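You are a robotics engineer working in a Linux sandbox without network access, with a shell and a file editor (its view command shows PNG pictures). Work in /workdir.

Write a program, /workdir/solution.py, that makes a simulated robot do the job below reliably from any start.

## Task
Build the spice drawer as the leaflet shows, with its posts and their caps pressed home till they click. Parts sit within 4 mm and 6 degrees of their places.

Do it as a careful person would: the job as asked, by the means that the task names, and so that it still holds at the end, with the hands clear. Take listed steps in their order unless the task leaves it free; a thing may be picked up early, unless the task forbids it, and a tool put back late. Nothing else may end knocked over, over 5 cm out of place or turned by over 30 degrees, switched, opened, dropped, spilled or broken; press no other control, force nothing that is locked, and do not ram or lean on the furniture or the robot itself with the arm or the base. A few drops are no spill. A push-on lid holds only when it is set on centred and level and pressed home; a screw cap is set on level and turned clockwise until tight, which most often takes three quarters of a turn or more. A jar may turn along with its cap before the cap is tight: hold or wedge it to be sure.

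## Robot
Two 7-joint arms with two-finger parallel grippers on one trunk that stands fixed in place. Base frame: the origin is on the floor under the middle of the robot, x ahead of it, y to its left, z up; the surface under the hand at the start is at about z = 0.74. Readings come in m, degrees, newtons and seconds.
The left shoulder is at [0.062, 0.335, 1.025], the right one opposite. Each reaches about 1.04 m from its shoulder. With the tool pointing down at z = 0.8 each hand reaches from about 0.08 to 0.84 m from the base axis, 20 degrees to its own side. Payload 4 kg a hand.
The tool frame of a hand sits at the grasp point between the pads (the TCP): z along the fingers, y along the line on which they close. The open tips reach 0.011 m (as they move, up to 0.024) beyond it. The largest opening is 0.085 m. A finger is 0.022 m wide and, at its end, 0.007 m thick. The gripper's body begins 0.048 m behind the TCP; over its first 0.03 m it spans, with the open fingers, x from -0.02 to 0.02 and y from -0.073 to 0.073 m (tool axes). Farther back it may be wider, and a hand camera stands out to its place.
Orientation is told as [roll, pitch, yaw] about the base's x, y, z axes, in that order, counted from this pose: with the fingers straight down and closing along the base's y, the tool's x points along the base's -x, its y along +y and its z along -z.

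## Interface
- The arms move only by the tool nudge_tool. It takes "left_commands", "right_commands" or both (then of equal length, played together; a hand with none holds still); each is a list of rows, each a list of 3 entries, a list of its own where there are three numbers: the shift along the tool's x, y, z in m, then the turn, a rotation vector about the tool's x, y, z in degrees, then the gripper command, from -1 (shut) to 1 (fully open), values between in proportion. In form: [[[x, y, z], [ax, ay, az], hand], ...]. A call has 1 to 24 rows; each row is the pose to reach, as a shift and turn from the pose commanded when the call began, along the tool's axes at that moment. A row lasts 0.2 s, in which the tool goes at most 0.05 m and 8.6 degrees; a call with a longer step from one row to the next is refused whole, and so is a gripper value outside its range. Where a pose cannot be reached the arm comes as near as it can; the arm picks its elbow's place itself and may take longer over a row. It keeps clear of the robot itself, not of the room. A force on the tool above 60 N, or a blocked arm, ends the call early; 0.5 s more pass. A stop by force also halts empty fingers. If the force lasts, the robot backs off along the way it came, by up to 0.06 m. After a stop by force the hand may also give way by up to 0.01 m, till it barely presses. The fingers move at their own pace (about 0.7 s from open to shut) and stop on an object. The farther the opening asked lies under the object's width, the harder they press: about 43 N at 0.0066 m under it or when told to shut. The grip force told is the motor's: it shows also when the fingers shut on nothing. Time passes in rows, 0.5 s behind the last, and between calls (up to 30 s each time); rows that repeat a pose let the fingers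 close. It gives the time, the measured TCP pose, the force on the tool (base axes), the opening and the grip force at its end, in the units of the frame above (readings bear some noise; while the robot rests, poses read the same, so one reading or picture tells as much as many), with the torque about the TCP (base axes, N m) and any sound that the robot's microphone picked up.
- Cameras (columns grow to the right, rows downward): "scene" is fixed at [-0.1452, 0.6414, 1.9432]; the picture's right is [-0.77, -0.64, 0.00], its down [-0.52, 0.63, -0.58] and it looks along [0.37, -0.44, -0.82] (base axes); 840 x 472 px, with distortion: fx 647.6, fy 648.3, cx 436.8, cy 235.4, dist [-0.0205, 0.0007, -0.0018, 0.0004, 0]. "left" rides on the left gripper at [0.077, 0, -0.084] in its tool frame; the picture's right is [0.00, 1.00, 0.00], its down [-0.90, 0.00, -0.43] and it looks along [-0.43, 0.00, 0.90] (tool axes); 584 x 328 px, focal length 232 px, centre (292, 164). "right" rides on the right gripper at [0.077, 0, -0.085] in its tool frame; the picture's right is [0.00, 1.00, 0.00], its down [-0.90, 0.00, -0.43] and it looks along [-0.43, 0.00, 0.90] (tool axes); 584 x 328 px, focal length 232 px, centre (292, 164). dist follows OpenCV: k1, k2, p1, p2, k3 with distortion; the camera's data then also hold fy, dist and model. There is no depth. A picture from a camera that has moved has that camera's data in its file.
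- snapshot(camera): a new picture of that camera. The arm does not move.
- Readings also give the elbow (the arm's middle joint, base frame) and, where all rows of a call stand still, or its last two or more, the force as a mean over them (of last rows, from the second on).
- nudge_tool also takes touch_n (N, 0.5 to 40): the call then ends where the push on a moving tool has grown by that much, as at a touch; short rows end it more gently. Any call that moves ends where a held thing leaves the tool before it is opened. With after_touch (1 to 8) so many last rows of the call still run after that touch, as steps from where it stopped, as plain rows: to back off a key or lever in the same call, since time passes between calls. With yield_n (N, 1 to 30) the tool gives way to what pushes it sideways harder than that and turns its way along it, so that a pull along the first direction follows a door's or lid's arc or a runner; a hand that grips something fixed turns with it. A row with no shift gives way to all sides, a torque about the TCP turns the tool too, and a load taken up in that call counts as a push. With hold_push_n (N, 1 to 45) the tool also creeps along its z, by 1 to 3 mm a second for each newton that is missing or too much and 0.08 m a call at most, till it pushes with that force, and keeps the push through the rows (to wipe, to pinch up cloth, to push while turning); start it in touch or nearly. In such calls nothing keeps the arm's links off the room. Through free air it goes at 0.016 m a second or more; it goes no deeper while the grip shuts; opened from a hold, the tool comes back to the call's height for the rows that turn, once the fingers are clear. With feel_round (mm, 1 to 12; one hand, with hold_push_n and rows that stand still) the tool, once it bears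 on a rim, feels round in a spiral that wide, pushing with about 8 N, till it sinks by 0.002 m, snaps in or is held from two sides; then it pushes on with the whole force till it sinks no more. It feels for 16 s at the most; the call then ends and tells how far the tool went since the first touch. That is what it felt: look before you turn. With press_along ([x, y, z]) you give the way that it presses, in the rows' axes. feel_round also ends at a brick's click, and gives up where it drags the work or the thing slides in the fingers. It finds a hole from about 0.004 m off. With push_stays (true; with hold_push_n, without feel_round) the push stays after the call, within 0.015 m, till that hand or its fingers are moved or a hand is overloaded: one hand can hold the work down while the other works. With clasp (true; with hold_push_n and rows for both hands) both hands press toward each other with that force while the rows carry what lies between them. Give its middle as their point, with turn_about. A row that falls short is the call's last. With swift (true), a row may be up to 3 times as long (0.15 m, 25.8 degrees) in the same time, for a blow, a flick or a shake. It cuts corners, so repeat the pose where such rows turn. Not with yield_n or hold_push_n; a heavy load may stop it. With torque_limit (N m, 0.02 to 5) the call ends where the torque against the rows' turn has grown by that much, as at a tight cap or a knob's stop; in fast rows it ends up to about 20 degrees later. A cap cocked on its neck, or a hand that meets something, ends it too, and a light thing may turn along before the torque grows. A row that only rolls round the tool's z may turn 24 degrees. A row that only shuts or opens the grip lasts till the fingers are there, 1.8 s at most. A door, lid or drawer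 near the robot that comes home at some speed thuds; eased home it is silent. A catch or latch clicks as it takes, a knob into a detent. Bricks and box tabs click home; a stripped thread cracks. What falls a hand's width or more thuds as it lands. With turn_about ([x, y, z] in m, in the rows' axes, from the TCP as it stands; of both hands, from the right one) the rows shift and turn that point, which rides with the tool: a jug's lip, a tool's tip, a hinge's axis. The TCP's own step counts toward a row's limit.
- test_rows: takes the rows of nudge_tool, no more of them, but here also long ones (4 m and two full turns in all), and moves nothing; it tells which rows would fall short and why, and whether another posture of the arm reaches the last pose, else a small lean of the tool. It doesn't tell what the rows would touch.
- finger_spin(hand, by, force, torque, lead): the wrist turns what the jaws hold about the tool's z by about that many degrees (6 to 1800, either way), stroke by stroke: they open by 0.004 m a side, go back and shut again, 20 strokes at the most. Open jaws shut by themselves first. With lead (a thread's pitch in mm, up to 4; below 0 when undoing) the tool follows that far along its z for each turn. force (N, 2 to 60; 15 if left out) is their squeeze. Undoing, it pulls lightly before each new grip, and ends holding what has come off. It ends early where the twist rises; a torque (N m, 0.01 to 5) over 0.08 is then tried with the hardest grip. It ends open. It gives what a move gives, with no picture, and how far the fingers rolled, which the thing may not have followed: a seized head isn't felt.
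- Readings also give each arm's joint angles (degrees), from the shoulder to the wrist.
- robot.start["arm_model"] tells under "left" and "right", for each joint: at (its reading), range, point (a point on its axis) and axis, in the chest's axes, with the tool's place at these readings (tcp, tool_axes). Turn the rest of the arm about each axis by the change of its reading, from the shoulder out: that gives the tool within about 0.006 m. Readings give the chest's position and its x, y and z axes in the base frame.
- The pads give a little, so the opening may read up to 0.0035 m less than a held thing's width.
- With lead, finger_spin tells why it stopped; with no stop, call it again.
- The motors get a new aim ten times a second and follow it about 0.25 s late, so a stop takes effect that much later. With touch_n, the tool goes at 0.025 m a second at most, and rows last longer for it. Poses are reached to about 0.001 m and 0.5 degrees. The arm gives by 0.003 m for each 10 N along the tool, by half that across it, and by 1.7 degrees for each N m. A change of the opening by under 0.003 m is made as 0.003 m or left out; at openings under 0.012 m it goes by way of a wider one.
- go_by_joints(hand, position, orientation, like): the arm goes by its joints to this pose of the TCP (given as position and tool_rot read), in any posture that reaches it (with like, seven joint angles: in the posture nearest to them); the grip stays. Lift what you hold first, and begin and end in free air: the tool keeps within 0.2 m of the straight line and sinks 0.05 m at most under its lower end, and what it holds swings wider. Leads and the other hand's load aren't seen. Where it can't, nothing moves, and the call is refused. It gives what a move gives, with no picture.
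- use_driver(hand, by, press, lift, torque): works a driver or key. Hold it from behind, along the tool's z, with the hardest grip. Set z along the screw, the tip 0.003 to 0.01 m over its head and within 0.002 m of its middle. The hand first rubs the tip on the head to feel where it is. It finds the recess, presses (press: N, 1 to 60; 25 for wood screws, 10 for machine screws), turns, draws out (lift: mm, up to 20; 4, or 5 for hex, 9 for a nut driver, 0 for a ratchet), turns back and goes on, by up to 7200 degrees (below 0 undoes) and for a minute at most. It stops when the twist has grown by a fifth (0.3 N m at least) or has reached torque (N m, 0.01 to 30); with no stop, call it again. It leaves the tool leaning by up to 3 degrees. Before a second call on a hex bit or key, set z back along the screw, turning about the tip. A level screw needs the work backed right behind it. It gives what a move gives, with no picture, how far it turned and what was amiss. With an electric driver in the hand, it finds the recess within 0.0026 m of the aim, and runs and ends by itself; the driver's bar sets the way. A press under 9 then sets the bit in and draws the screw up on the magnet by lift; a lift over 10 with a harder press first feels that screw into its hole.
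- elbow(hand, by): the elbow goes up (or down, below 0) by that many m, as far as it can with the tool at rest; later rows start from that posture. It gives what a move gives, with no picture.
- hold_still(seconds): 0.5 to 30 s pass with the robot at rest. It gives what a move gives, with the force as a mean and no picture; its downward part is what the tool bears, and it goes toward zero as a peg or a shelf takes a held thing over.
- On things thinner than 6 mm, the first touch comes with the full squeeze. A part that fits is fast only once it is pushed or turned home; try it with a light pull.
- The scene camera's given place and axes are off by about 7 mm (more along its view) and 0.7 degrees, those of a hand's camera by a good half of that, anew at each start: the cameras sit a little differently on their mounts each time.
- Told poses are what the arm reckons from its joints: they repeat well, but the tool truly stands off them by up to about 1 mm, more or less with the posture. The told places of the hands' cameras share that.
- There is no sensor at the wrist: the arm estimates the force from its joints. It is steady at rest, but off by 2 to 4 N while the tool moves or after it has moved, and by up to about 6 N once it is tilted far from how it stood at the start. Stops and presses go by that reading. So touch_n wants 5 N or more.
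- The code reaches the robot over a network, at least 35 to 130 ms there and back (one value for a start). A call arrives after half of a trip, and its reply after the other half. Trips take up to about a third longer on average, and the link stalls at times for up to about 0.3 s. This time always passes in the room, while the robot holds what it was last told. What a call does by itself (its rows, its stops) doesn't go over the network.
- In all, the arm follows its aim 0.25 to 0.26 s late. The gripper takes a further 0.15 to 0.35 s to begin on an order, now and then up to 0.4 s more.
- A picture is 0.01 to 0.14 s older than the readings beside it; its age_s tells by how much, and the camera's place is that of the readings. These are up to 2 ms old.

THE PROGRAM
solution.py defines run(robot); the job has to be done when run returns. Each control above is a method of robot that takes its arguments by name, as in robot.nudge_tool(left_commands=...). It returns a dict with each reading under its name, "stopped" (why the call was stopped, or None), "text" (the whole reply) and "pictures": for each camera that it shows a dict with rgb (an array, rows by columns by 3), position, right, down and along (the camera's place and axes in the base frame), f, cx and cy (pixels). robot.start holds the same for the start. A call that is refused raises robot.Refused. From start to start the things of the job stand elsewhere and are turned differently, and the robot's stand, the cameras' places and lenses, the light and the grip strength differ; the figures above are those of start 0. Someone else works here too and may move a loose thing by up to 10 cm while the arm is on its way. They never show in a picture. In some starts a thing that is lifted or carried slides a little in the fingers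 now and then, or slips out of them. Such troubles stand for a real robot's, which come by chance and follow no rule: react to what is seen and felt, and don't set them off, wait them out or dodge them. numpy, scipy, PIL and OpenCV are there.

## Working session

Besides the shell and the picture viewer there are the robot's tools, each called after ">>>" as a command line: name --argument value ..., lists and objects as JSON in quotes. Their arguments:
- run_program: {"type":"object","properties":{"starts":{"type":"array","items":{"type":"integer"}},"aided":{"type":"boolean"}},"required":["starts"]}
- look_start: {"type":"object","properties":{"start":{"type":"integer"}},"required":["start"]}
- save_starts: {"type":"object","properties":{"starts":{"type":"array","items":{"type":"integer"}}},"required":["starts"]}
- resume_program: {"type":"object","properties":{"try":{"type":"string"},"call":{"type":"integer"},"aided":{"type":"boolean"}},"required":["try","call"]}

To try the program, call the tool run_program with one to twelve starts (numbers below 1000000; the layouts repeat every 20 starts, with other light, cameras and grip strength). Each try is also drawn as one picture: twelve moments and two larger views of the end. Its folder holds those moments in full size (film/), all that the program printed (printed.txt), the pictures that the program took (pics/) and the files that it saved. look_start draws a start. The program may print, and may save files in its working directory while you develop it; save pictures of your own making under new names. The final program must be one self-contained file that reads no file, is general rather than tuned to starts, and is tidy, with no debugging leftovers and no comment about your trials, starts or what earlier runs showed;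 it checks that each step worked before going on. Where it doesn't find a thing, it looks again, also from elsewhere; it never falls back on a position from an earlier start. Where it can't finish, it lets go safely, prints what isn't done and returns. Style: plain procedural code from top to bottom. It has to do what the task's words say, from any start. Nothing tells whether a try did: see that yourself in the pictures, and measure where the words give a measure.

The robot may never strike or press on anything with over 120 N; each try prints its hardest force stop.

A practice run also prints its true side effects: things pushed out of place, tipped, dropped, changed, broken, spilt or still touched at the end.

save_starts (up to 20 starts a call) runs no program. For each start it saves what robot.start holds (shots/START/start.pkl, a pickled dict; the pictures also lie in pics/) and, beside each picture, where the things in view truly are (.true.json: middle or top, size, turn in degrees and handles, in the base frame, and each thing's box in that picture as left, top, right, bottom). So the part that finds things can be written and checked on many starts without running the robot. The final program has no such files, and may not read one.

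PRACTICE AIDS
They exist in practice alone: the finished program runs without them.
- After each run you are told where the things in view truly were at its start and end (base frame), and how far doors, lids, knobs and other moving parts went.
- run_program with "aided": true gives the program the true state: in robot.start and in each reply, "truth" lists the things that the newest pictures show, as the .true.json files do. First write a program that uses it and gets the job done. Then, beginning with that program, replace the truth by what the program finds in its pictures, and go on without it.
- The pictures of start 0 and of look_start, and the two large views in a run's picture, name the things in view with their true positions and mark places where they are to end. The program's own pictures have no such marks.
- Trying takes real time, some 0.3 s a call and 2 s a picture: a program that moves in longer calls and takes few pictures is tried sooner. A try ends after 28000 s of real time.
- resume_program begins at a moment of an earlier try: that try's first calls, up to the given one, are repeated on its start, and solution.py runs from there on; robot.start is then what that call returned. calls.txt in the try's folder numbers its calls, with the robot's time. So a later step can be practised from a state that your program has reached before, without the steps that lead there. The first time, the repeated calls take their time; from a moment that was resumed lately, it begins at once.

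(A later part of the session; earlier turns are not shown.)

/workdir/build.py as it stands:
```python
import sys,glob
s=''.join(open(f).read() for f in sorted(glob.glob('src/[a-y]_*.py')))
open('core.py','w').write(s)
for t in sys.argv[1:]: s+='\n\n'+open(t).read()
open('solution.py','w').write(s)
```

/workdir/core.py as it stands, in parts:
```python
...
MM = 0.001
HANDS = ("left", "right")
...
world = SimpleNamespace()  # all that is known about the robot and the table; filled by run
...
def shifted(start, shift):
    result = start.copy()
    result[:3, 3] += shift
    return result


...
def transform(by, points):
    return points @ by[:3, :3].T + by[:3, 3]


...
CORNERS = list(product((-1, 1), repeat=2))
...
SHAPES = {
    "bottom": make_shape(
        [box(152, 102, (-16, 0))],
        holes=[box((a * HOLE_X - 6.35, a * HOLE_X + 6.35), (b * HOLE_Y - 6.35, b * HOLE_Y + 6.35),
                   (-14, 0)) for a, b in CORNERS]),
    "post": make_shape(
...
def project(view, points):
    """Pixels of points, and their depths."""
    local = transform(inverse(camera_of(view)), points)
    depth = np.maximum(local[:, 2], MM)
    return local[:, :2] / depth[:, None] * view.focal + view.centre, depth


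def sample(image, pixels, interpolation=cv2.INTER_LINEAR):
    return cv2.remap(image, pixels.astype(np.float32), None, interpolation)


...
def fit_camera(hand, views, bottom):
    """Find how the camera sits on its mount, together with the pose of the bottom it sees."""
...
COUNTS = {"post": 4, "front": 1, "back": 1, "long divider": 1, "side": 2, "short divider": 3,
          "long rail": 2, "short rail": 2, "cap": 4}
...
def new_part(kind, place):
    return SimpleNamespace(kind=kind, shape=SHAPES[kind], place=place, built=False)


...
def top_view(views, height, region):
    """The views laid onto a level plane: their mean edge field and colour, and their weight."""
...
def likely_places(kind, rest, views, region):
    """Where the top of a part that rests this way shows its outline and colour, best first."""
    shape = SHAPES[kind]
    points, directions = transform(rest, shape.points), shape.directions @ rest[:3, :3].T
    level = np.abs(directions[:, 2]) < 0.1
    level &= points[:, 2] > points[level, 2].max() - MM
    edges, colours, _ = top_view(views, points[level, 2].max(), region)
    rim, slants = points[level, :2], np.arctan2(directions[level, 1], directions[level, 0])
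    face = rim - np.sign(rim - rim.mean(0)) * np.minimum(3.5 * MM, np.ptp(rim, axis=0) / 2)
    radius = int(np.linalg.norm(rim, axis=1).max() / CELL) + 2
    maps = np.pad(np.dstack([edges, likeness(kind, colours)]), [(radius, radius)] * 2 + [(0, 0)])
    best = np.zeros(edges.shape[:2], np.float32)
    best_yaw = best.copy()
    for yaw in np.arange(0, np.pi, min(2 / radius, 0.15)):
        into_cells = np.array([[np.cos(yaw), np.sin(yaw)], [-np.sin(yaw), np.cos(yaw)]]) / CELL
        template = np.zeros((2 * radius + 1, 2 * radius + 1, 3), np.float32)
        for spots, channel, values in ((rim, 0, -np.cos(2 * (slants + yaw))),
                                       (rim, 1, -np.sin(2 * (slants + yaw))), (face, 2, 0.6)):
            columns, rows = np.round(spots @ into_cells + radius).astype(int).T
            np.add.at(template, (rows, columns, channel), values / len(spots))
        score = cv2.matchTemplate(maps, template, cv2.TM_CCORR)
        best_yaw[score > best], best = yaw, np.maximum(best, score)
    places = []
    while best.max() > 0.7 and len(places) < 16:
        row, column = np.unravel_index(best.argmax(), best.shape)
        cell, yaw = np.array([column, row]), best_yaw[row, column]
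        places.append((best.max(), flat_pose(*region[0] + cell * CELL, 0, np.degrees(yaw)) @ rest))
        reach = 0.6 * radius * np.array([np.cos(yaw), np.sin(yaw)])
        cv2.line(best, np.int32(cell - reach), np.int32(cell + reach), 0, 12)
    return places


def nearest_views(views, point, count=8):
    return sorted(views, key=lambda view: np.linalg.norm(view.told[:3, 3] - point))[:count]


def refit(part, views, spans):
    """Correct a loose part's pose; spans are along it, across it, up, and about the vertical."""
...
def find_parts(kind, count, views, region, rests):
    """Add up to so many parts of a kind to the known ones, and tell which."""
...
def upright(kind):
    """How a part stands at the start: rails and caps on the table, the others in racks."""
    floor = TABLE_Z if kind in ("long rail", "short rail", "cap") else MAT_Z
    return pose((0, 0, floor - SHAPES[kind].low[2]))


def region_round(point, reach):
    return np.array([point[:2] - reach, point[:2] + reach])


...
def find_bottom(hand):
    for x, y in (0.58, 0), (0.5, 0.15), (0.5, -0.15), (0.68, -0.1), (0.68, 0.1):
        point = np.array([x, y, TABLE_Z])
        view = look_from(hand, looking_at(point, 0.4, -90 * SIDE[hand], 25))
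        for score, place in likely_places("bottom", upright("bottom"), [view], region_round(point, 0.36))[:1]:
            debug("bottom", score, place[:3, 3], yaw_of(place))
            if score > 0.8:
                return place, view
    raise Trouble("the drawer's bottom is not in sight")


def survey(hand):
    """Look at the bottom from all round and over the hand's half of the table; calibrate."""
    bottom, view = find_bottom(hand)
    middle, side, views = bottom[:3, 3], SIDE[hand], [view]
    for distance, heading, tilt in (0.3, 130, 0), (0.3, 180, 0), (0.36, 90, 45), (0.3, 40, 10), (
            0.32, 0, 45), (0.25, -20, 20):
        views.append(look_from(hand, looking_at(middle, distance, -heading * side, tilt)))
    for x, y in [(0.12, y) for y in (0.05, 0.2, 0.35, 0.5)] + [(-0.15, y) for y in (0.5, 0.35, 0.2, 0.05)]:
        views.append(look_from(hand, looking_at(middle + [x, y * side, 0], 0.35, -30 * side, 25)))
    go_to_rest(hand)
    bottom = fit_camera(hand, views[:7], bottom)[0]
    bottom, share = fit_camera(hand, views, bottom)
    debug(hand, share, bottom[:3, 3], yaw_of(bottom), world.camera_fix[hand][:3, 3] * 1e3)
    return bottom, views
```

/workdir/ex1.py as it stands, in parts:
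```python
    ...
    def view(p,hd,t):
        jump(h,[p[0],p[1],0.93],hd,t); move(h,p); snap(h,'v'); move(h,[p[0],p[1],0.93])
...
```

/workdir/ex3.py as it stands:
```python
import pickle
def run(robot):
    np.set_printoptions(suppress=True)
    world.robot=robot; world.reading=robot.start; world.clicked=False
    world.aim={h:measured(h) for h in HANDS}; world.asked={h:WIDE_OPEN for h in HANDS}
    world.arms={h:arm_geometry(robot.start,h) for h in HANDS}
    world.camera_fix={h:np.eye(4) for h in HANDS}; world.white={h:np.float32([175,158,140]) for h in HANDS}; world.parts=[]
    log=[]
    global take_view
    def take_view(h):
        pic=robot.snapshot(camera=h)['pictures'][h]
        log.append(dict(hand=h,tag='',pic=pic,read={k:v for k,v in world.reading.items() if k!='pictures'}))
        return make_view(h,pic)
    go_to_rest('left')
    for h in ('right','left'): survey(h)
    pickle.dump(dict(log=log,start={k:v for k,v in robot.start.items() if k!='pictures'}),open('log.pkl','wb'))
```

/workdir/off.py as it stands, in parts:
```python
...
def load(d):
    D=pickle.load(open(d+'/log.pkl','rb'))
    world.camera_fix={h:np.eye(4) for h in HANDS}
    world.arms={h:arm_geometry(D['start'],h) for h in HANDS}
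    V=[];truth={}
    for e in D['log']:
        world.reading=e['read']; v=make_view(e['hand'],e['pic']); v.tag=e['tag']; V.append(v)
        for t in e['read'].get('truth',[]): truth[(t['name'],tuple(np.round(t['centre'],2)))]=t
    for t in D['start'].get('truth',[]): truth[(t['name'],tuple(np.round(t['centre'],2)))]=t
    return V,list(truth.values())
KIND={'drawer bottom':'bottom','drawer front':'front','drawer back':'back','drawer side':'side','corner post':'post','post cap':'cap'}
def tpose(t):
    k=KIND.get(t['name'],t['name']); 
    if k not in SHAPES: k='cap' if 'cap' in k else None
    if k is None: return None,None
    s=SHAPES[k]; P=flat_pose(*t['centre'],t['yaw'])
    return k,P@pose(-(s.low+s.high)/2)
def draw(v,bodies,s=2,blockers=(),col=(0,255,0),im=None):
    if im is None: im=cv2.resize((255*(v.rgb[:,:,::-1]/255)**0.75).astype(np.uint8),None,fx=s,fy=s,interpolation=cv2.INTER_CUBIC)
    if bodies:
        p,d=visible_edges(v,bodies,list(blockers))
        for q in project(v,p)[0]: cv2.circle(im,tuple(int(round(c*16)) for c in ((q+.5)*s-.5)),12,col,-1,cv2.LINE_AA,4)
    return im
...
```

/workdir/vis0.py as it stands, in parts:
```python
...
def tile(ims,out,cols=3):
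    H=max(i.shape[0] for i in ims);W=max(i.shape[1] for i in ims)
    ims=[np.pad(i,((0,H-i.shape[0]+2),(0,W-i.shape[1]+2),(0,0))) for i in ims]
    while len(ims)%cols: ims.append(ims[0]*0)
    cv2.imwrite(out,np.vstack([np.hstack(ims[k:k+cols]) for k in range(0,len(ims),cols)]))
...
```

>>> run_program --starts '[40,41,42,43,44,45,46,47,48,49]'

```text
start 40: the program crashed; ended at 114 s after 59 calls; force stops 0; side effects: none; picture: runs/010_start40/film.png
truly, at the start (base frame, m): drawer bottom middle [0.485, 0.0, 0.751], turned -90.0 degrees; drawer front middle [0.465, 0.218, 0.777], turned 0.0 degrees; drawer back middle [0.465, 0.278, 0.777], turned -180.0 degrees; drawer side middle [0.545, -0.215, 0.777], turned 0.0 degrees; long rail middle [0.43, 0.392, 0.747], turned 0.0 degrees; short rail middle [0.323, 0.017, 0.747], turned -99.0 degrees; drawer side middle [0.545, -0.26, 0.777], turned 0.0 degrees; long rail middle [0.444, 0.482, 0.747], turned 179.0 degrees; short rail middle [0.315, -0.273, 0.747], turned 82.0 degrees; short divider middle [0.545, -0.305, 0.773], turned 0.0 degrees; short divider middle [0.545, -0.35, 0.773], turned 0.0 degrees; short divider middle [0.545, -0.395, 0.773], turned 0.0 degrees; long divider middle [0.465, 0.33, 0.773], turned 0.0 degrees; corner post middle [0.405, -0.22, 0.796], turned -90.0 degrees; corner post middle [0.405, -0.28, 0.796], turned -90.0 degrees; corner post middle [0.405, -0.34, 0.796], turned -90.0 degrees
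truly, at the end (base frame, m): drawer bottom middle [0.485, 0.0, 0.751], turned -90.0 degrees; drawer front middle [0.465, 0.218, 0.777], turned 0.0 degrees; drawer back middle [0.465, 0.278, 0.777], turned -180.0 degrees; drawer side middle [0.545, -0.215, 0.777], turned 0.0 degrees; long rail middle [0.43, 0.392, 0.747], turned 0.0 degrees; short rail middle [0.323, 0.017, 0.747], turned -99.0 degrees; drawer side middle [0.545, -0.26, 0.777], turned 0.0 degrees; long rail middle [0.444, 0.482, 0.747], turned 179.0 degrees; short rail middle [0.315, -0.273, 0.747], turned 82.0 degrees; short divider middle [0.545, -0.305, 0.773], turned 0.0 degrees; short divider middle [0.545, -0.35, 0.773], turned 0.0 degrees; short divider middle [0.545, -0.395, 0.773], turned 0.0 degrees; long divider middle [0.465, 0.33, 0.773], turned 0.0 degrees; corner post middle [0.405, -0.22, 0.796], turned -90.0 degrees; corner post middle [0.405, -0.28, 0.796], turned -90.0 degrees; corner post middle [0.405, -0.34, 0.796], turned -90.0 degrees
  14.8 bottom 0.827 [0.482 0.01  0.759] 90.4
  86.3 right 0.9583 [ 0.4842 -0.0002  0.7608] 90.0369 [0.999  7.1698 1.8275]
  93.4 bottom 0.7575 [ 0.484 -0.006  0.759] 89.1268
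 113.6 bottom 0.7944 [ 0.48  -0.002  0.759] 89.1268
Traceback (most recent call last):
  File "solution.py", line 759, in run
    for h in ('right','left'): survey(h)
                               ~~~~~~^^^
  File "solution.py", line 731, in survey
    bottom, view = find_bottom(hand)
                   ~~~~~~~~~~~^^^^^^
  File "solution.py", line 726, in find_bottom
    raise Trouble("the drawer's bottom is not in sight")
<run_path>.Trouble: the drawer's bottom is not in sight

start 41: the program ran to its end; ended at 161 s after 88 calls; force stops 0; side effects: none; picture: runs/010_start41/film.png
truly, at the start (base frame, m): drawer bottom middle [0.553, 0.04, 0.751], turned -115.0 degrees; drawer front middle [0.474, 0.557, 0.773], turned -172.0 degrees; drawer back middle [0.515, 0.328, 0.777], turned -180.0 degrees; drawer side middle [0.595, -0.165, 0.777], turned 0.0 degrees; long rail middle [0.649, 0.434, 0.747], turned -174.0 degrees; short rail middle [0.341, 0.153, 0.747], turned -95.0 degrees; drawer side middle [0.595, -0.21, 0.777], turned 0.0 degrees; long rail middle [0.541, 0.484, 0.747], turned -3.0 degrees; short rail middle [0.372, -0.081, 0.747], turned -89.0 degrees; short divider middle [0.595, -0.255, 0.773], turned 0.0 degrees; short divider middle [0.595, -0.3, 0.773], turned 0.0 degrees; short divider middle [0.595, -0.345, 0.773], turned 0.0 degrees; long divider middle [0.515, 0.38, 0.773], turned 0.0 degrees; corner post middle [0.455, -0.17, 0.796], turned -90.0 degrees; corner post middle [0.455, -0.23, 0.796], turned -90.0 degrees; corner post middle [0.455, -0.29, 0.796], turned -90.0 degrees
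truly, at the end (base frame, m): drawer bottom middle [0.553, 0.04, 0.751], turned -115.0 degrees; drawer front middle [0.474, 0.557, 0.773], turned -172.0 degrees; drawer back middle [0.515, 0.328, 0.777], turned -180.0 degrees; drawer side middle [0.595, -0.165, 0.777], turned 0.0 degrees; long rail middle [0.649, 0.434, 0.747], turned -174.0 degrees; short rail middle [0.341, 0.153, 0.747], turned -95.0 degrees; drawer side middle [0.595, -0.21, 0.777], turned 0.0 degrees; long rail middle [0.541, 0.484, 0.747], turned -3.0 degrees; short rail middle [0.372, -0.081, 0.747], turned -89.0 degrees; short divider middle [0.595, -0.255, 0.773], turned 0.0 degrees; short divider middle [0.595, -0.3, 0.773], turned 0.0 degrees; short divider middle [0.595, -0.345, 0.773], turned 0.0 degrees; long divider middle [0.515, 0.38, 0.773], turned 0.0 degrees; corner post middle [0.455, -0.17, 0.796], turned -90.0 degrees; corner post middle [0.455, -0.23, 0.796], turned -90.0 degrees; corner post middle [0.455, -0.29, 0.796], turned -90.0 degrees
  12.5 bottom 0.9684 [0.552 0.044 0.759] 64.9352
  83.3 right 0.9733 [0.5531 0.0397 0.76  ] 65.2532 [1.0786 1.3146 5.038 ]
  90.7 bottom 1.065 [0.554 0.038 0.759] 64.9352
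 160.4 left 0.9822 [0.5539 0.0397 0.759 ] 65.2719 [-2.4082  5.0986  1.2896]

start 42: the program ran to its end; ended at 152 s after 88 calls; force stops 0; side effects: none; picture: runs/010_start42/film.png
truly, at the start (base frame, m): drawer bottom middle [0.585, -0.046, 0.751], turned -86.0 degrees; drawer front middle [0.565, 0.168, 0.777], turned 0.0 degrees; drawer back middle [0.565, 0.228, 0.777], turned -180.0 degrees; drawer side middle [0.645, -0.265, 0.777], turned 0.0 degrees; long rail middle [0.633, 0.327, 0.747], turned -6.0 degrees; short rail middle [0.408, 0.08, 0.747], turned -92.0 degrees; drawer side middle [0.645, -0.31, 0.777], turned 0.0 degrees; long rail middle [0.619, 0.498, 0.747], turned -23.0 degrees; short rail middle [0.393, -0.188, 0.747], turned -102.0 degrees; short divider middle [0.645, -0.355, 0.773], turned 0.0 degrees; short divider middle [0.645, -0.4, 0.773], turned 0.0 degrees; short divider middle [0.645, -0.445, 0.773], turned 0.0 degrees; long divider middle [0.565, 0.28, 0.773], turned 0.0 degrees; corner post middle [0.505, -0.27, 0.796], turned -90.0 degrees; corner post middle [0.505, -0.33, 0.796], turned -90.0 degrees; corner post middle [0.505, -0.39, 0.796], turned -90.0 degrees
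truly, at the end (base frame, m): drawer bottom middle [0.585, -0.046, 0.751], turned -86.0 degrees; drawer front middle [0.565, 0.168, 0.777], turned 0.0 degrees; drawer back middle [0.565, 0.228, 0.777], turned -180.0 degrees; drawer side middle [0.645, -0.265, 0.777], turned 0.0 degrees; long rail middle [0.633, 0.327, 0.747], turned -6.0 degrees; short rail middle [0.408, 0.08, 0.747], turned -92.0 degrees; drawer side middle [0.645, -0.31, 0.777], turned 0.0 degrees; long rail middle [0.619, 0.498, 0.747], turned -23.0 degrees; short rail middle [0.393, -0.188, 0.747], turned -102.0 degrees; short divider middle [0.645, -0.355, 0.773], turned 0.0 degrees; short divider middle [0.645, -0.4, 0.773], turned 0.0 degrees; short divider middle [0.645, -0.445, 0.773], turned 0.0 degrees; long divider middle [0.565, 0.28, 0.773], turned 0.0 degrees; corner post middle [0.505, -0.27, 0.796], turned -90.0 degrees; corner post middle [0.505, -0.33, 0.796], turned -90.0 degrees; corner post middle [0.505, -0.39, 0.796], turned -90.0 degrees
  12.6 bottom 0.9996 [ 0.588 -0.046  0.759] 94.2197
  79.2 right 0.9702 [ 0.5853 -0.0462  0.7596] 93.7009 [ 1.1699 -0.0539  0.6373]
  86.4 bottom 1.013 [ 0.584 -0.05   0.759] 94.2197
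 152.5 left 0.8603 [ 0.5846 -0.0453  0.7596] 93.7335 [ 0.4245  5.1239 -3.261 ]

start 43: the program ran to its end; ended at 161 s after 90 calls; force stops 0; side effects: none; picture: runs/010_start43/film.png
truly, at the start (base frame, m): drawer bottom middle [0.527, 0.099, 0.751], turned -90.0 degrees; drawer front middle [0.515, 0.317, 0.777], turned 0.0 degrees; drawer back middle [0.515, 0.378, 0.777], turned -180.0 degrees; drawer side middle [0.595, -0.115, 0.777], turned 0.0 degrees; long rail middle [0.456, 0.648, 0.747], turned 46.0 degrees; short rail middle [0.329, 0.194, 0.747], turned -94.0 degrees; drawer side middle [0.595, -0.16, 0.777], turned 0.0 degrees; long rail middle [0.56, 0.491, 0.747], turned -177.0 degrees; short rail middle [0.342, 0.015, 0.747], turned -112.0 degrees; short divider middle [0.595, -0.205, 0.773], turned 0.0 degrees; short divider middle [0.595, -0.25, 0.773], turned 0.0 degrees; short divider middle [0.571, -0.332, 0.769], turned -10.0 degrees; long divider middle [0.515, 0.43, 0.773], turned 0.0 degrees; corner post middle [0.455, -0.12, 0.796], turned -90.0 degrees; corner post middle [0.455, -0.18, 0.796], turned -90.0 degrees; corner post middle [0.455, -0.24, 0.796], turned -90.0 degrees
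truly, at the end (base frame, m): drawer bottom middle [0.527, 0.099, 0.751], turned -90.0 degrees; drawer front middle [0.515, 0.317, 0.777], turned 0.0 degrees; drawer back middle [0.515, 0.378, 0.777], turned -180.0 degrees; drawer side middle [0.595, -0.115, 0.777], turned 0.0 degrees; long rail middle [0.456, 0.648, 0.747], turned 46.0 degrees; short rail middle [0.329, 0.194, 0.747], turned -94.0 degrees; drawer side middle [0.595, -0.16, 0.777], turned 0.0 degrees; long rail middle [0.56, 0.491, 0.747], turned -177.0 degrees; short rail middle [0.342, 0.015, 0.747], turned -112.0 degrees; short divider middle [0.595, -0.205, 0.773], turned 0.0 degrees; short divider middle [0.595, -0.25, 0.773], turned 0.0 degrees; short divider middle [0.571, -0.332, 0.769], turned -10.0 degrees; long divider middle [0.515, 0.43, 0.773], turned 0.0 degrees; corner post middle [0.455, -0.12, 0.796], turned -90.0 degrees; corner post middle [0.455, -0.18, 0.796], turned -90.0 degrees; corner post middle [0.455, -0.24, 0.796], turned -90.0 degrees
  10.2 bottom 0.9814 [0.522 0.098 0.759] 90.4
  80.0 right 0.8608 [0.5253 0.0979 0.7611] 90.0359 [ 0.0182 -0.2866  2.7966]
  92.2 bottom 1.0124 [0.524 0.102 0.759] 90.4
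 161.1 left 0.9959 [0.5265 0.0984 0.7588] 90.0139 [-0.9469 -2.6858 -1.7733]

start 44: the program ran to its end; ended at 160 s after 88 calls; force stops 0; side effects: none; picture: runs/010_start44/film.png
truly, at the start (base frame, m): drawer bottom middle [0.535, -0.05, 0.751], turned -90.0 degrees; drawer front middle [0.515, 0.168, 0.777], turned 0.0 degrees; drawer back middle [0.515, 0.228, 0.777], turned -180.0 degrees; drawer side middle [0.588, -0.233, 0.773], turned 1.0 degrees; long rail middle [0.478, 0.353, 0.747], turned 16.0 degrees; short rail middle [0.359, 0.041, 0.747], turned -88.0 degrees; drawer side middle [0.587, -0.31, 0.777], turned 0.0 degrees; long rail middle [0.469, 0.462, 0.747], turned -168.0 degrees; short rail middle [0.409, -0.001, 0.747], turned 90.0 degrees; short divider middle [0.595, -0.355, 0.773], turned 0.0 degrees; short divider middle [0.595, -0.4, 0.773], turned 0.0 degrees; short divider middle [0.595, -0.445, 0.773], turned 0.0 degrees; long divider middle [0.515, 0.28, 0.773], turned 0.0 degrees; corner post middle [0.455, -0.27, 0.796], turned -90.0 degrees; corner post middle [0.455, -0.33, 0.796], turned -90.0 degrees; corner post middle [0.455, -0.39, 0.796], turned -90.0 degrees
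truly, at the end (base frame, m): drawer bottom middle [0.535, -0.05, 0.751], turned -90.0 degrees; drawer front middle [0.515, 0.168, 0.777], turned 0.0 degrees; drawer back middle [0.515, 0.228, 0.777], turned -180.0 degrees; drawer side middle [0.588, -0.233, 0.773], turned 1.0 degrees; long rail middle [0.478, 0.353, 0.747], turned 16.0 degrees; short rail middle [0.359, 0.041, 0.747], turned -88.0 degrees; drawer side middle [0.587, -0.31, 0.777], turned 0.0 degrees; long rail middle [0.469, 0.462, 0.747], turned -168.0 degrees; short rail middle [0.409, -0.001, 0.747], turned 90.0 degrees; short divider middle [0.595, -0.355, 0.773], turned 0.0 degrees; short divider middle [0.595, -0.4, 0.773], turned 0.0 degrees; short divider middle [0.595, -0.445, 0.773], turned 0.0 degrees; long divider middle [0.515, 0.28, 0.773], turned 0.0 degrees; corner post middle [0.455, -0.27, 0.796], turned -90.0 degrees; corner post middle [0.455, -0.33, 0.796], turned -90.0 degrees; corner post middle [0.455, -0.39, 0.796], turned -90.0 degrees
  13.2 bottom 0.9913 [ 0.538 -0.048  0.759] 90.4
  81.8 right 0.8625 [ 0.5354 -0.0495  0.7603] 90.0324 [-2.6038  2.0285 -0.2256]
  89.1 bottom 0.9428 [ 0.534 -0.052  0.759] 89.1268
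 159.7 left 0.9904 [ 0.5348 -0.0498  0.7586] 90.0336 [-0.5059  4.209   3.4388]

start 45: the program ran to its end; ended at 160 s after 89 calls; force stops 0; side effects: none; picture: runs/010_start45/film.png
truly, at the start (base frame, m): drawer bottom middle [0.659, 0.016, 0.751], turned 2.0 degrees; drawer front middle [0.615, 0.168, 0.777], turned 0.0 degrees; drawer back middle [0.615, 0.228, 0.777], turned -180.0 degrees; drawer side middle [0.695, -0.265, 0.777], turned 0.0 degrees; long rail middle [0.615, 0.335, 0.747], turned 0.0 degrees; short rail middle [0.451, 0.202, 0.747], turned -94.0 degrees; drawer side middle [0.695, -0.31, 0.777], turned 0.0 degrees; long rail middle [0.655, 0.472, 0.747], turned 1.0 degrees; short rail middle [0.439, -0.182, 0.747], turned -83.0 degrees; short divider middle [0.695, -0.355, 0.773], turned 0.0 degrees; short divider middle [0.695, -0.4, 0.773], turned 0.0 degrees; short divider middle [0.695, -0.445, 0.773], turned 0.0 degrees; long divider middle [0.615, 0.28, 0.773], turned 0.0 degrees; corner post middle [0.555, -0.27, 0.796], turned -90.0 degrees; corner post middle [0.555, -0.33, 0.796], turned -90.0 degrees; corner post middle [0.555, -0.39, 0.796], turned -90.0 degrees
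truly, at the end (base frame, m): drawer bottom middle [0.659, 0.016, 0.751], turned 2.0 degrees; drawer front middle [0.615, 0.168, 0.777], turned 0.0 degrees; drawer back middle [0.615, 0.228, 0.777], turned -180.0 degrees; drawer side middle [0.695, -0.265, 0.777], turned 0.0 degrees; long rail middle [0.615, 0.335, 0.747], turned 0.0 degrees; short rail middle [0.451, 0.202, 0.747], turned -94.0 degrees; drawer side middle [0.695, -0.31, 0.777], turned 0.0 degrees; long rail middle [0.655, 0.472, 0.747], turned 1.0 degrees; short rail middle [0.439, -0.182, 0.747], turned -83.0 degrees; short divider middle [0.695, -0.355, 0.773], turned 0.0 degrees; short divider middle [0.695, -0.4, 0.773], turned 0.0 degrees; short divider middle [0.695, -0.445, 0.773], turned 0.0 degrees; long divider middle [0.615, 0.28, 0.773], turned 0.0 degrees; corner post middle [0.555, -0.27, 0.796], turned -90.0 degrees; corner post middle [0.555, -0.33, 0.796], turned -90.0 degrees; corner post middle [0.555, -0.39, 0.796], turned -90.0 degrees
  14.1 bottom 0.9735 [0.658 0.018 0.759] 2.5465
  83.7 right 0.9328 [0.6593 0.0155 0.7605] 1.856 [1.1308 2.4614 2.9138]
  91.0 bottom 0.8543 [0.656 0.022 0.759] 2.5465
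 159.9 left 0.9947 [0.6592 0.0156 0.7591] 1.891 [ 0.0659 -6.2667 -0.7807]

start 46: the program crashed; ended at 107 s after 56 calls; force stops 0; side effects: none; picture: runs/010_start46/film.png
truly, at the start (base frame, m): drawer bottom middle [0.679, 0.061, 0.751], turned 77.0 degrees; drawer front middle [0.615, 0.267, 0.777], turned 0.0 degrees; drawer back middle [0.615, 0.328, 0.777], turned -180.0 degrees; drawer side middle [0.69, -0.141, 0.773], turned 3.0 degrees; long rail middle [0.632, 0.435, 0.747], turned 1.0 degrees; short rail middle [0.45, 0.139, 0.747], turned 83.0 degrees; drawer side middle [0.695, -0.21, 0.777], turned 0.0 degrees; long rail middle [0.538, 0.594, 0.747], turned -54.0 degrees; short rail middle [0.474, -0.053, 0.747], turned -89.0 degrees; short divider middle [0.695, -0.255, 0.773], turned 0.0 degrees; short divider middle [0.695, -0.3, 0.773], turned 0.0 degrees; short divider middle [0.787, -0.368, 0.769], turned 21.0 degrees; long divider middle [0.615, 0.38, 0.773], turned 0.0 degrees; corner post middle [0.555, -0.17, 0.796], turned -90.0 degrees; corner post middle [0.555, -0.23, 0.796], turned -90.0 degrees; corner post middle [0.555, -0.29, 0.796], turned -90.0 degrees
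truly, at the end (base frame, m): drawer bottom middle [0.679, 0.061, 0.751], turned 77.0 degrees; drawer front middle [0.615, 0.267, 0.777], turned 0.0 degrees; drawer back middle [0.615, 0.328, 0.777], turned -180.0 degrees; drawer side middle [0.69, -0.141, 0.773], turned 3.0 degrees; long rail middle [0.632, 0.435, 0.747], turned 1.0 degrees; short rail middle [0.45, 0.139, 0.747], turned 83.0 degrees; drawer side middle [0.695, -0.21, 0.777], turned 0.0 degrees; long rail middle [0.538, 0.594, 0.747], turned -54.0 degrees; short rail middle [0.474, -0.053, 0.747], turned -89.0 degrees; short divider middle [0.695, -0.255, 0.773], turned 0.0 degrees; short divider middle [0.695, -0.3, 0.773], turned 0.0 degrees; short divider middle [0.787, -0.368, 0.769], turned 21.0 degrees; long divider middle [0.615, 0.38, 0.773], turned 0.0 degrees; corner post middle [0.555, -0.17, 0.796], turned -90.0 degrees; corner post middle [0.555, -0.23, 0.796], turned -90.0 degrees; corner post middle [0.555, -0.29, 0.796], turned -90.0 degrees
  18.1 bottom 0.8012 [0.68  0.062 0.759] 76.3944
  80.0 right 0.86 [0.6779 0.0607 0.7619] 76.9499 [-3.408   2.1134 -7.2091]
Traceback (most recent call last):
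  File "solution.py", line 759, in run
    for h in ('right','left'): survey(h)
                               ~~~~~~^^^
  File "solution.py", line 731, in survey
    bottom, view = find_bottom(hand)
                   ~~~~~~~~~~~^^^^^^
  File "solution.py", line 726, in find_bottom
    raise Trouble("the drawer's bottom is not in sight")
<run_path>.Trouble: the drawer's bottom is not in sight

start 47: the program ran to its end; ended at 181 s after 93 calls; force stops 0; side effects: none; picture: runs/010_start47/film.png
truly, at the start (base frame, m): drawer bottom middle [0.535, -0.1, 0.751], turned -90.0 degrees; drawer front middle [0.515, 0.118, 0.777], turned 0.0 degrees; drawer back middle [0.515, 0.178, 0.777], turned -180.0 degrees; drawer side middle [0.595, -0.315, 0.777], turned 0.0 degrees; long rail middle [0.594, 0.273, 0.747], turned -6.0 degrees; short rail middle [0.342, -0.119, 0.747], turned -99.0 degrees; drawer side middle [0.595, -0.36, 0.777], turned 0.0 degrees; long rail middle [0.58, 0.373, 0.747], turned 10.0 degrees; short rail middle [0.396, -0.169, 0.747], turned -85.0 degrees; short divider middle [0.595, -0.405, 0.773], turned 0.0 degrees; short divider middle [0.595, -0.45, 0.773], turned 0.0 degrees; short divider middle [0.555, -0.541, 0.769], turned 3.0 degrees; long divider middle [0.515, 0.23, 0.773], turned 0.0 degrees; corner post middle [0.455, -0.32, 0.796], turned -90.0 degrees; corner post middle [0.455, -0.38, 0.796], turned -90.0 degrees; corner post middle [0.455, -0.44, 0.796], turned -90.0 degrees
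truly, at the end (base frame, m): drawer bottom middle [0.535, -0.1, 0.751], turned -90.0 degrees; drawer front middle [0.515, 0.118, 0.777], turned 0.0 degrees; drawer back middle [0.515, 0.178, 0.777], turned -180.0 degrees; drawer side middle [0.595, -0.315, 0.777], turned 0.0 degrees; long rail middle [0.594, 0.273, 0.747], turned -6.0 degrees; short rail middle [0.342, -0.119, 0.747], turned -99.0 degrees; drawer side middle [0.595, -0.36, 0.777], turned 0.0 degrees; long rail middle [0.58, 0.373, 0.747], turned 10.0 degrees; short rail middle [0.396, -0.169, 0.747], turned -85.0 degrees; short divider middle [0.595, -0.405, 0.773], turned 0.0 degrees; short divider middle [0.595, -0.45, 0.773], turned 0.0 degrees; short divider middle [0.555, -0.541, 0.769], turned 3.0 degrees; long divider middle [0.515, 0.23, 0.773], turned 0.0 degrees; corner post middle [0.455, -0.32, 0.796], turned -90.0 degrees; corner post middle [0.455, -0.38, 0.796], turned -90.0 degrees; corner post middle [0.455, -0.44, 0.796], turned -90.0 degrees
  38.0 bottom 0.9035 [ 0.534 -0.098  0.759] 89.1268
 105.4 right 0.9492 [ 0.5346 -0.1005  0.7594] 89.9412 [-1.0385  3.991  -4.3642]
 112.4 bottom 0.9598 [ 0.532 -0.098  0.759] 90.4
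 181.5 left 0.9249 [ 0.5338 -0.1003  0.7588] 89.9895 [-3.0528 -1.4681  2.0794]

start 48: the program crashed; ended at 32 s after 15 calls; force stops 0; side effects: none; picture: runs/010_start48/film.png
truly, at the start (base frame, m): drawer bottom middle [0.537, -0.002, 0.751], turned -90.0 degrees; drawer front middle [0.629, 0.502, 0.773], turned 167.0 degrees; drawer back middle [0.515, 0.278, 0.777], turned -180.0 degrees; drawer side middle [0.595, -0.215, 0.777], turned 0.0 degrees; long rail middle [0.53, 0.38, 0.747], turned -3.0 degrees; short rail middle [0.356, 0.222, 0.747], turned -87.0 degrees; drawer side middle [0.595, -0.26, 0.777], turned 0.0 degrees; long rail middle [0.56, 0.426, 0.747], turned 1.0 degrees; short rail middle [0.349, 0.035, 0.747], turned -114.0 degrees; short divider middle [0.595, -0.305, 0.773], turned 0.0 degrees; short divider middle [0.595, -0.35, 0.773], turned 0.0 degrees; short divider middle [0.595, -0.395, 0.773], turned 0.0 degrees; long divider middle [0.515, 0.33, 0.773], turned 0.0 degrees; corner post middle [0.455, -0.22, 0.796], turned -90.0 degrees; corner post middle [0.455, -0.28, 0.796], turned -90.0 degrees; corner post middle [0.455, -0.34, 0.796], turned -90.0 degrees
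truly, at the end (base frame, m): drawer bottom middle [0.537, -0.002, 0.751], turned -90.0 degrees; drawer front middle [0.629, 0.502, 0.773], turned 167.0 degrees; drawer back middle [0.515, 0.278, 0.777], turned -180.0 degrees; drawer side middle [0.595, -0.215, 0.777], turned 0.0 degrees; long rail middle [0.53, 0.38, 0.747], turned -3.0 degrees; short rail middle [0.356, 0.222, 0.747], turned -87.0 degrees; drawer side middle [0.595, -0.26, 0.777], turned 0.0 degrees; long rail middle [0.56, 0.426, 0.747], turned 1.0 degrees; short rail middle [0.349, 0.035, 0.747], turned -114.0 degrees; short divider middle [0.595, -0.35, 0.773], turned 0.0 degrees; long divider middle [0.515, 0.33, 0.773], turned 0.0 degrees; corner post middle [0.455, -0.22, 0.796], turned -90.0 degrees; corner post middle [0.455, -0.28, 0.796], turned -90.0 degrees; corner post middle [0.455, -0.34, 0.796], turned -90.0 degrees; post cap middle [0.374, -0.096, 0.747], turned 26.0 degrees; post cap middle [0.398, -0.523, 0.747], turned 125.0 degrees
  11.5 bottom 0.765 [ 0.534 -0.004  0.759] 90.4
  27.4 bottom 0.7721 [ 0.532 -0.004  0.759] 90.4
Traceback (most recent call last):
  File "solution.py", line 759, in run
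    for h in ('right','left'): survey(h)
                               ~~~~~~^^^
  File "solution.py", line 731, in survey
    bottom, view = find_bottom(hand)
                   ~~~~~~~~~~~^^^^^^
  File "solution.py", line 726, in find_bottom
    raise Trouble("the drawer's bottom is not in sight")
<run_path>.Trouble: the drawer's bottom is not in sight

start 49: the program ran to its end; ended at 159 s after 88 calls; force stops 0; side effects: none; picture: runs/010_start49/film.png
truly, at the start (base frame, m): drawer bottom middle [0.635, 0.0, 0.751], turned -90.0 degrees; drawer front middle [0.615, 0.217, 0.777], turned 0.0 degrees; drawer back middle [0.615, 0.278, 0.777], turned -180.0 degrees; drawer side middle [0.699, -0.186, 0.773], turned -2.0 degrees; long rail middle [0.629, 0.425, 0.747], turned -8.0 degrees; short rail middle [0.502, 0.09, 0.747], turned -90.0 degrees; drawer side middle [0.695, -0.26, 0.777], turned 0.0 degrees; long rail middle [0.576, 0.553, 0.747], turned -13.0 degrees; short rail middle [0.475, -0.118, 0.747], turned -65.0 degrees; short divider middle [0.695, -0.305, 0.773], turned 0.0 degrees; short divider middle [0.695, -0.35, 0.773], turned 0.0 degrees; short divider middle [0.695, -0.395, 0.773], turned 0.0 degrees; long divider middle [0.615, 0.33, 0.773], turned 0.0 degrees; corner post middle [0.555, -0.22, 0.796], turned -90.0 degrees; corner post middle [0.555, -0.28, 0.796], turned -90.0 degrees; corner post middle [0.555, -0.34, 0.796], turned -90.0 degrees
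truly, at the end (base frame, m): drawer bottom middle [0.635, 0.0, 0.751], turned -90.0 degrees; drawer front middle [0.615, 0.217, 0.777], turned 0.0 degrees; drawer back middle [0.615, 0.278, 0.777], turned -180.0 degrees; drawer side middle [0.699, -0.186, 0.773], turned -2.0 degrees; long rail middle [0.629, 0.425, 0.747], turned -8.0 degrees; short rail middle [0.502, 0.09, 0.747], turned -90.0 degrees; drawer side middle [0.695, -0.26, 0.777], turned 0.0 degrees; long rail middle [0.576, 0.553, 0.747], turned -13.0 degrees; short rail middle [0.475, -0.118, 0.747], turned -65.0 degrees; short divider middle [0.695, -0.305, 0.773], turned 0.0 degrees; short divider middle [0.695, -0.35, 0.773], turned 0.0 degrees; short divider middle [0.695, -0.395, 0.773], turned 0.0 degrees; long divider middle [0.615, 0.33, 0.773], turned 0.0 degrees; corner post middle [0.555, -0.22, 0.796], turned -90.0 degrees; corner post middle [0.555, -0.28, 0.796], turned -90.0 degrees; corner post middle [0.555, -0.34, 0.796], turned -90.0 degrees
  12.4 bottom 0.956 [0.636 0.    0.759] 90.4
  80.0 right 0.9609 [ 0.6345 -0.      0.7606] 89.9837 [-2.1332  1.6426 -0.958 ]
  88.0 bottom 0.833 [ 0.636 -0.002  0.759] 90.4
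 158.7 left 0.9732 [ 0.6342 -0.001   0.7587] 89.8962 [-0.4944 -2.0159  7.5773]
```

```bash
cd /workdir && python3 - <<'EOF'
p='/workdir/src/d_finding.py'; s=open(p).read()
s=s.replace('''    face = rim - np.sign(rim - rim.mean(0)) * np.minimum(3.5 * MM, np.ptp(rim, axis=0) / 2)
''','''    face = rim - (rim - rim.mean(0)) * np.where(np.ptp(rim, axis=0) < 8 * MM, 1, 0.3)
''')
s=s.replace("while best.max() > 0.7 and","while best.max() > 0.65 and").replace("if score > 0.8:","if score > 0.7:")
s=s.replace('''    bottom, share = fit_camera(hand, views, bottom)
''','''    bottom, share = fit_camera(hand, views, bottom)
    world.white[hand] = white_of(views[:7], bottom)
''')
s=s.replace('''def survey(hand):''','''def white_of(views, bottom):
    spots = transform(bottom, np.array([[0.06 * a, 0.04 * b, 0] for a, b in CORNERS]))
    return np.median([sample(view.rgb, project(view, spots)[0][None]) for view in views], axis=(0, 1, 2))


def survey(hand):''')
open(p,'w').write(s)
EOF
python3 build.py ex3.py; cat > t7.py <<'EOF'
from off import *
import core
def prepare(d):
    V,T=load(d); world.white={h:np.float32([175,158,140]) for h in HANDS}; world.parts=[]
    B=[tpose(t)[1] for t in T if t['name']=='drawer bottom'][0]
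    for h in HANDS:
        vs=[v for v in V if v.hand==h][-15:]
        b=fit_camera(h,vs[:7],shifted(B,(.003,-.003,0)))[0]; b,share=fit_camera(h,vs,b); world.white[h]=white_of(vs[:7],b)
    world.parts.append(new_part('bottom',b))
    return V,T,b
if __name__=='__main__':
  lines=[]
  core.debug=lambda *a: lines.append(a)
  for d in sys.argv[1:]:
    t0=time.time()
    V,T,b=prepare(d); TP=[tpose(t) for t in T]
    region=np.array([[b[0,3]-.32,b[1,3]-.72],[b[0,3]+.32,b[1,3]+.72]])
    print(d)
    for kind,n in COUNTS.items():
        lines.clear()
        f=find_parts(kind,n,V,region,[upright(kind)])
        errs=[min([np.linalg.norm(q.place[:3,3]-p[:3,3]) for q in f]+[9])*1e3 for k,p in TP if k==kind]
        print('  ',kind,len(f),'OK' if len(f)==n and max(errs+[0])<3 else 'BAD',' '.join('%.2f/%.2f'%(l[1],l[2]) for l in lines),np.round(errs,1))
    pickle.dump([(p.kind,p.place) for p in world.parts],open(d+'/parts.pkl','wb'))
    print('%.0fs'%(time.time()-t0))
EOF
(python3 t7.py runs/010_start4{1,2,3,4} > v/o1.txt &  python3 t7.py runs/010_start4{5,7,9} > v/o2.txt; wait); cat v/o1.txt v/o2.txt
```

```text
Traceback (most recent call last):
  File "/workdir/t7.py", line 16, in <module>
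    V,T,b=prepare(d); TP=[tpose(t) for t in T]
          ~~~~~~~^^^
  File "/workdir/t7.py", line 5, in prepare
    B=[tpose(t)[1] for t in T if t['name']=='drawer bottom'][0]
      ~~~~~~~~~~~~~~~~~~~~~~~~~~~~~~~~~~~~~~~~~~~~~~~~~~~~~~^^^
IndexError: list index out of range
Traceback (most recent call last):
  File "/workdir/t7.py", line 16, in <module>
    V,T,b=prepare(d); TP=[tpose(t) for t in T]
          ~~~~~~~^^^
  File "/workdir/t7.py", line 5, in prepare
    B=[tpose(t)[1] for t in T if t['name']=='drawer bottom'][0]
      ~~~~~~~~~~~~~~~~~~~~~~~~~~~~~~~~~~~~~~~~~~~~~~~~~~~~~~^^^
IndexError: list index out of range
```

```bash
cd /workdir && ls shots/3 shots/3/pics && python3 -c "
import json;d=json.load(open('shots/3/pics/000_scene.true.json'));print(type(d), d if not isinstance(d,list) else d[0])" | cut -c1-600
python3 - <<'EOF'
p='/workdir/off.py'; s=open(p).read()
s=s.replace("    return V,list(truth.values())","""    for t in layout_truth(int(d.split('start')[-1])): truth[(t['name'],tuple(np.round(t['centre'],2)))]=t
    return V,list(truth.values())
def layout_truth(n):
    import json
    o=[]
    for f in glob.glob(f'shots/{n%20}/**/*.true.json',recursive=True):
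        j=json.load(open(f)); o+=j if isinstance(j,list) else j['things']
    return o""")
open(p,'w').write(s)
EOF
```

```text
shots/3:
pics
start.pkl

shots/3/pics:
000_left.json
000_left.png
000_left.true.json
000_right.json
000_right.png
000_right.true.json
000_scene.json
000_scene.png
000_scene.true.json
<class 'dict'> {'time_s': 0.0, 'things': [{'name': 'drawer bottom', 'centre': [0.527, 0.099, 0.751], 'size': [0.304, 0.204, 0.016], 'yaw': -90.0, 'tilt': 0, 'foot_top_z': [0.743, 0.759], 'box': [366, 152, 479, 241]}, {'name': 'drawer front', 'centre': [0.515, 0.318, 0.777], 'size': [0.26, 0.031, 0.066], 'yaw': 0.0, 'tilt': 0, 'foot_top_z': [0.744, 0.81], 'box': [340, 208, 424, 266]}, {'name': 'drawer back', 'centre': [0.515, 0.378, 0.777], 'size': [0.26, 0.011, 0.066], 'yaw': -180.0, 'tilt': 0, 'foot_top_z': [0.744, 0.81], 'box': [326, 221, 412, 281]}, {'name': 'drawer side', 'centre': [0.595,
```

```bash
cd /workdir && export OMP_NUM_THREADS=1 OPENBLAS_NUM_THREADS=1; (python3 t7.py runs/010_start4{1,2,3,4} > v/o1.txt &  python3 t7.py runs/010_start4{5,7,9} > v/o2.txt; wait); cat v/o1.txt v/o2.txt
```

```text
runs/010_start41
   post 1 BAD 0.73/0.59 0.73/0.64 0.72/0.08 0.72/0.60 0.70/0.05 0.69/0.55 0.69/0.14 0.69/0.18 0.68/0.20 0.68/0.13 0.68/0.19 0.67/0.08 0.66/0.08 0.66/0.09 0.66/0.16 0.65/0.09 [179.8 119.8  59.8]
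   front 1 OK 1.20/0.75 [1.2]
   back 1 OK 1.38/0.69 [0.4]
   long divider 1 OK 1.23/0.81 [0.5]
   side 2 OK 1.40/0.73 1.38/0.81 [1.1 0.8]
   short divider 3 OK 1.24/0.72 1.19/0.76 1.13/0.74 [0.4 0.9 0.8]
   long rail 2 OK 1.28/0.77 1.17/0.76 [1.1 1. ]
   short rail 2 OK 1.28/0.73 1.25/0.69 [0.4 1.4]
   cap 4 OK 1.33/0.88 1.31/0.91 1.23/0.82 1.21/0.95 []
31s
runs/010_start42
   post 4 OK 0.77/0.68 0.76/0.59 0.71/0.71 0.70/0.10 0.70/0.12 0.70/0.67 [1.9 1.2 0.9]
   front 1 OK 1.46/0.63 [0.8]
   back 1 OK 1.37/0.66 [1.1]
   long divider 1 OK 1.36/0.80 [2.1]
   side 2 OK 1.40/0.77 1.36/0.84 [0.7 0.6]
   short divider 3 OK 1.20/0.75 1.20/0.70 1.11/0.73 [0.4 0.6 0.3]
   long rail 2 OK 1.17/0.76 1.12/0.82 [1.4 1.3]
   short rail 2 OK 1.27/0.77 1.22/0.65 [1. 1.]
   cap 4 OK 1.30/0.87 1.23/0.90 1.17/0.95 1.16/0.88 []
33s
runs/010_start43
   post 0 BAD 0.70/0.12 0.68/0.18 0.68/0.08 0.67/0.10 0.66/0.12 0.66/0.09 0.66/0.12 0.66/0.12 0.66/0.18 0.66/0.10 0.65/0.11 [9000. 9000. 9000.]
   front 1 OK 1.45/0.64 [0.7]
   back 1 OK 1.38/0.68 [1.]
   long divider 1 OK 1.39/0.86 [0.3]
   side 2 OK 1.35/0.76 1.31/0.73 [0.6 0.4]
   short divider 3 BAD 1.26/0.68 1.16/0.69 1.15/0.71 [2.4 2.5 3.2]
   long rail 2 OK 1.21/0.87 1.20/0.81 [0.7 0.1]
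   short rail 2 OK 1.18/0.60 1.10/0.64 [0.5 1.9]
   cap 4 OK 1.28/0.81 1.25/0.85 1.21/0.80 1.14/0.84 []
32s
runs/010_start44
   post 3 BAD 0.81/0.63 0.74/0.59 0.74/0.62 0.73/0.08 0.72/0.71 0.70/0.15 0.70/0.13 0.70/0.15 0.68/0.11 0.68/0.06 0.67/0.13 0.67/0.16 0.66/0.21 0.66/0.10 0.66/0.17 0.66/0.18 [ 0.7 59.8  0.3]
   front 1 OK 1.46/0.56 [2.]
   back 1 OK 1.44/0.70 [0.3]
   long divider 1 OK 1.34/0.86 [0.6]
   side 2 OK 1.36/0.80 1.23/0.89 [0.6 0.8]
   short divider 3 OK 1.20/0.71 1.15/0.71 1.12/0.69 [0.5 0.3 0.3]
   long rail 2 OK 1.26/0.82 1.26/0.83 [0.9 0.4]
   short rail 2 OK 1.32/0.74 1.28/0.69 [0.3 0.4]
   cap 4 OK 1.27/0.96 1.27/0.83 1.22/0.84 1.22/0.89 []
32s
runs/010_start45
   post 0 BAD 0.74/0.11 0.68/0.54 0.68/0.14 0.68/0.06 0.67/0.55 0.67/0.58 0.66/0.10 0.65/0.10 0.65/0.10 [9000. 9000. 9000.]
   front 1 OK 1.46/0.56 [0.5]
   back 1 OK 1.38/0.66 [0.7]
   long divider 1 OK 1.39/0.73 [0.3]
   side 2 OK 1.36/0.81 1.30/0.83 [1.2 1.9]
   short divider 3 OK 1.15/0.69 1.13/0.74 1.11/0.67 [1.7 1.8 1.7]
   long rail 2 OK 1.30/0.81 1.30/0.78 [1.1 0.2]
   short rail 2 OK 1.17/0.60 1.14/0.58 [0.7 1.6]
   cap 4 OK 1.25/0.88 1.25/0.86 1.14/0.72 1.14/0.98 []
30s
runs/010_start47
   post 0 BAD 0.68/0.65 0.66/0.08 0.65/0.02 0.65/0.09 [9000. 9000. 9000.]
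   front 1 OK 1.43/0.76 [0.4]
   back 1 OK 1.37/0.63 [1.1]
   long divider 1 OK 1.38/0.81 [1.4]
   side 2 OK 1.29/0.78 1.26/0.73 [1.5 1.6]
   short divider 3 OK 1.18/0.74 1.10/0.79 1.08/0.69 [0.9 0.6 0.7]
   long rail 2 OK 1.16/0.72 1.01/0.79 [2.  2.1]
   short rail 2 OK 1.18/0.71 1.06/0.60 [0.9 1.2]
   cap 4 OK 1.17/0.83 1.13/0.87 1.08/0.93 0.97/0.84 []
32s
runs/010_start49
   post 2 BAD 0.71/0.71 0.70/0.06 0.69/0.14 0.68/0.07 0.68/0.07 0.68/0.05 0.68/0.06 0.68/0.17 0.67/0.08 0.67/0.21 0.67/0.15 0.67/0.14 0.66/0.19 0.66/0.73 0.66/0.27 0.66/0.15 [ 1.  59.8  1.6]
   front 1 OK 1.46/0.60 [2.8]
   back 1 OK 1.40/0.65 [1.6]
   long divider 1 OK 1.37/0.81 [1.]
   side 2 OK 1.32/0.83 1.25/0.77 [1.9 2.1]
   short divider 3 OK 1.22/0.79 1.13/0.69 1.07/0.75 [2.3 2.3 2.3]
   long rail 2 OK 1.20/0.74 1.20/0.81 [1.7 1.5]
   short rail 2 OK 1.35/0.75 1.28/0.80 [1.6 1.6]
   cap 4 OK 1.30/0.87 1.25/0.92 1.22/0.92 1.22/0.88 []
33s
```

```bash
cd /workdir && cat > t8.py <<'EOF'
from t7 import *
ims=[]
for s in (43,47):
    V,T,b=prepare(f'runs/010_start{s}')
    P=[tpose(t)[1] for t in T if t['name']=='corner post'][1]
    r=refit(new_part('post',P),V,np.array([2,2,2,1])*MM); P=r.place
    top=transform(P,np.array([0,0,.092]))
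    for v in nearest_views(V,top,4):
        c=project(v,top[None])[0][0]; k=7
        im=draw(v,[],k); im2=draw(v,[(SHAPES['post'],P)],k)
        x,y=(c*k).astype(int); 
        sl=np.s_[max(y-150,0):y+150,max(x-150,0):x+150]
        ims.append(np.vstack([im[sl],im2[sl]]))
    e,c,w=top_view(V,.8465,region_round(top,.04))
    mag=np.linalg.norm(e,axis=2); ang=np.arctan2(e[...,1],e[...,0])
    hsv=np.dstack([(ang/np.pi*90)%180,mag*0+150,np.clip(mag*300,0,255)]).astype(np.uint8)
    ims.append(cv2.resize(np.vstack([cv2.cvtColor(hsv,cv2.COLOR_HSV2BGR),np.clip(c[...,::-1]*160,0,255).astype(np.uint8)]),None,fx=7.5,fy=7.5,interpolation=0))
tile(ims,'v/a.png',5)
EOF
python3 t8.py
```

```text
(no output)
```

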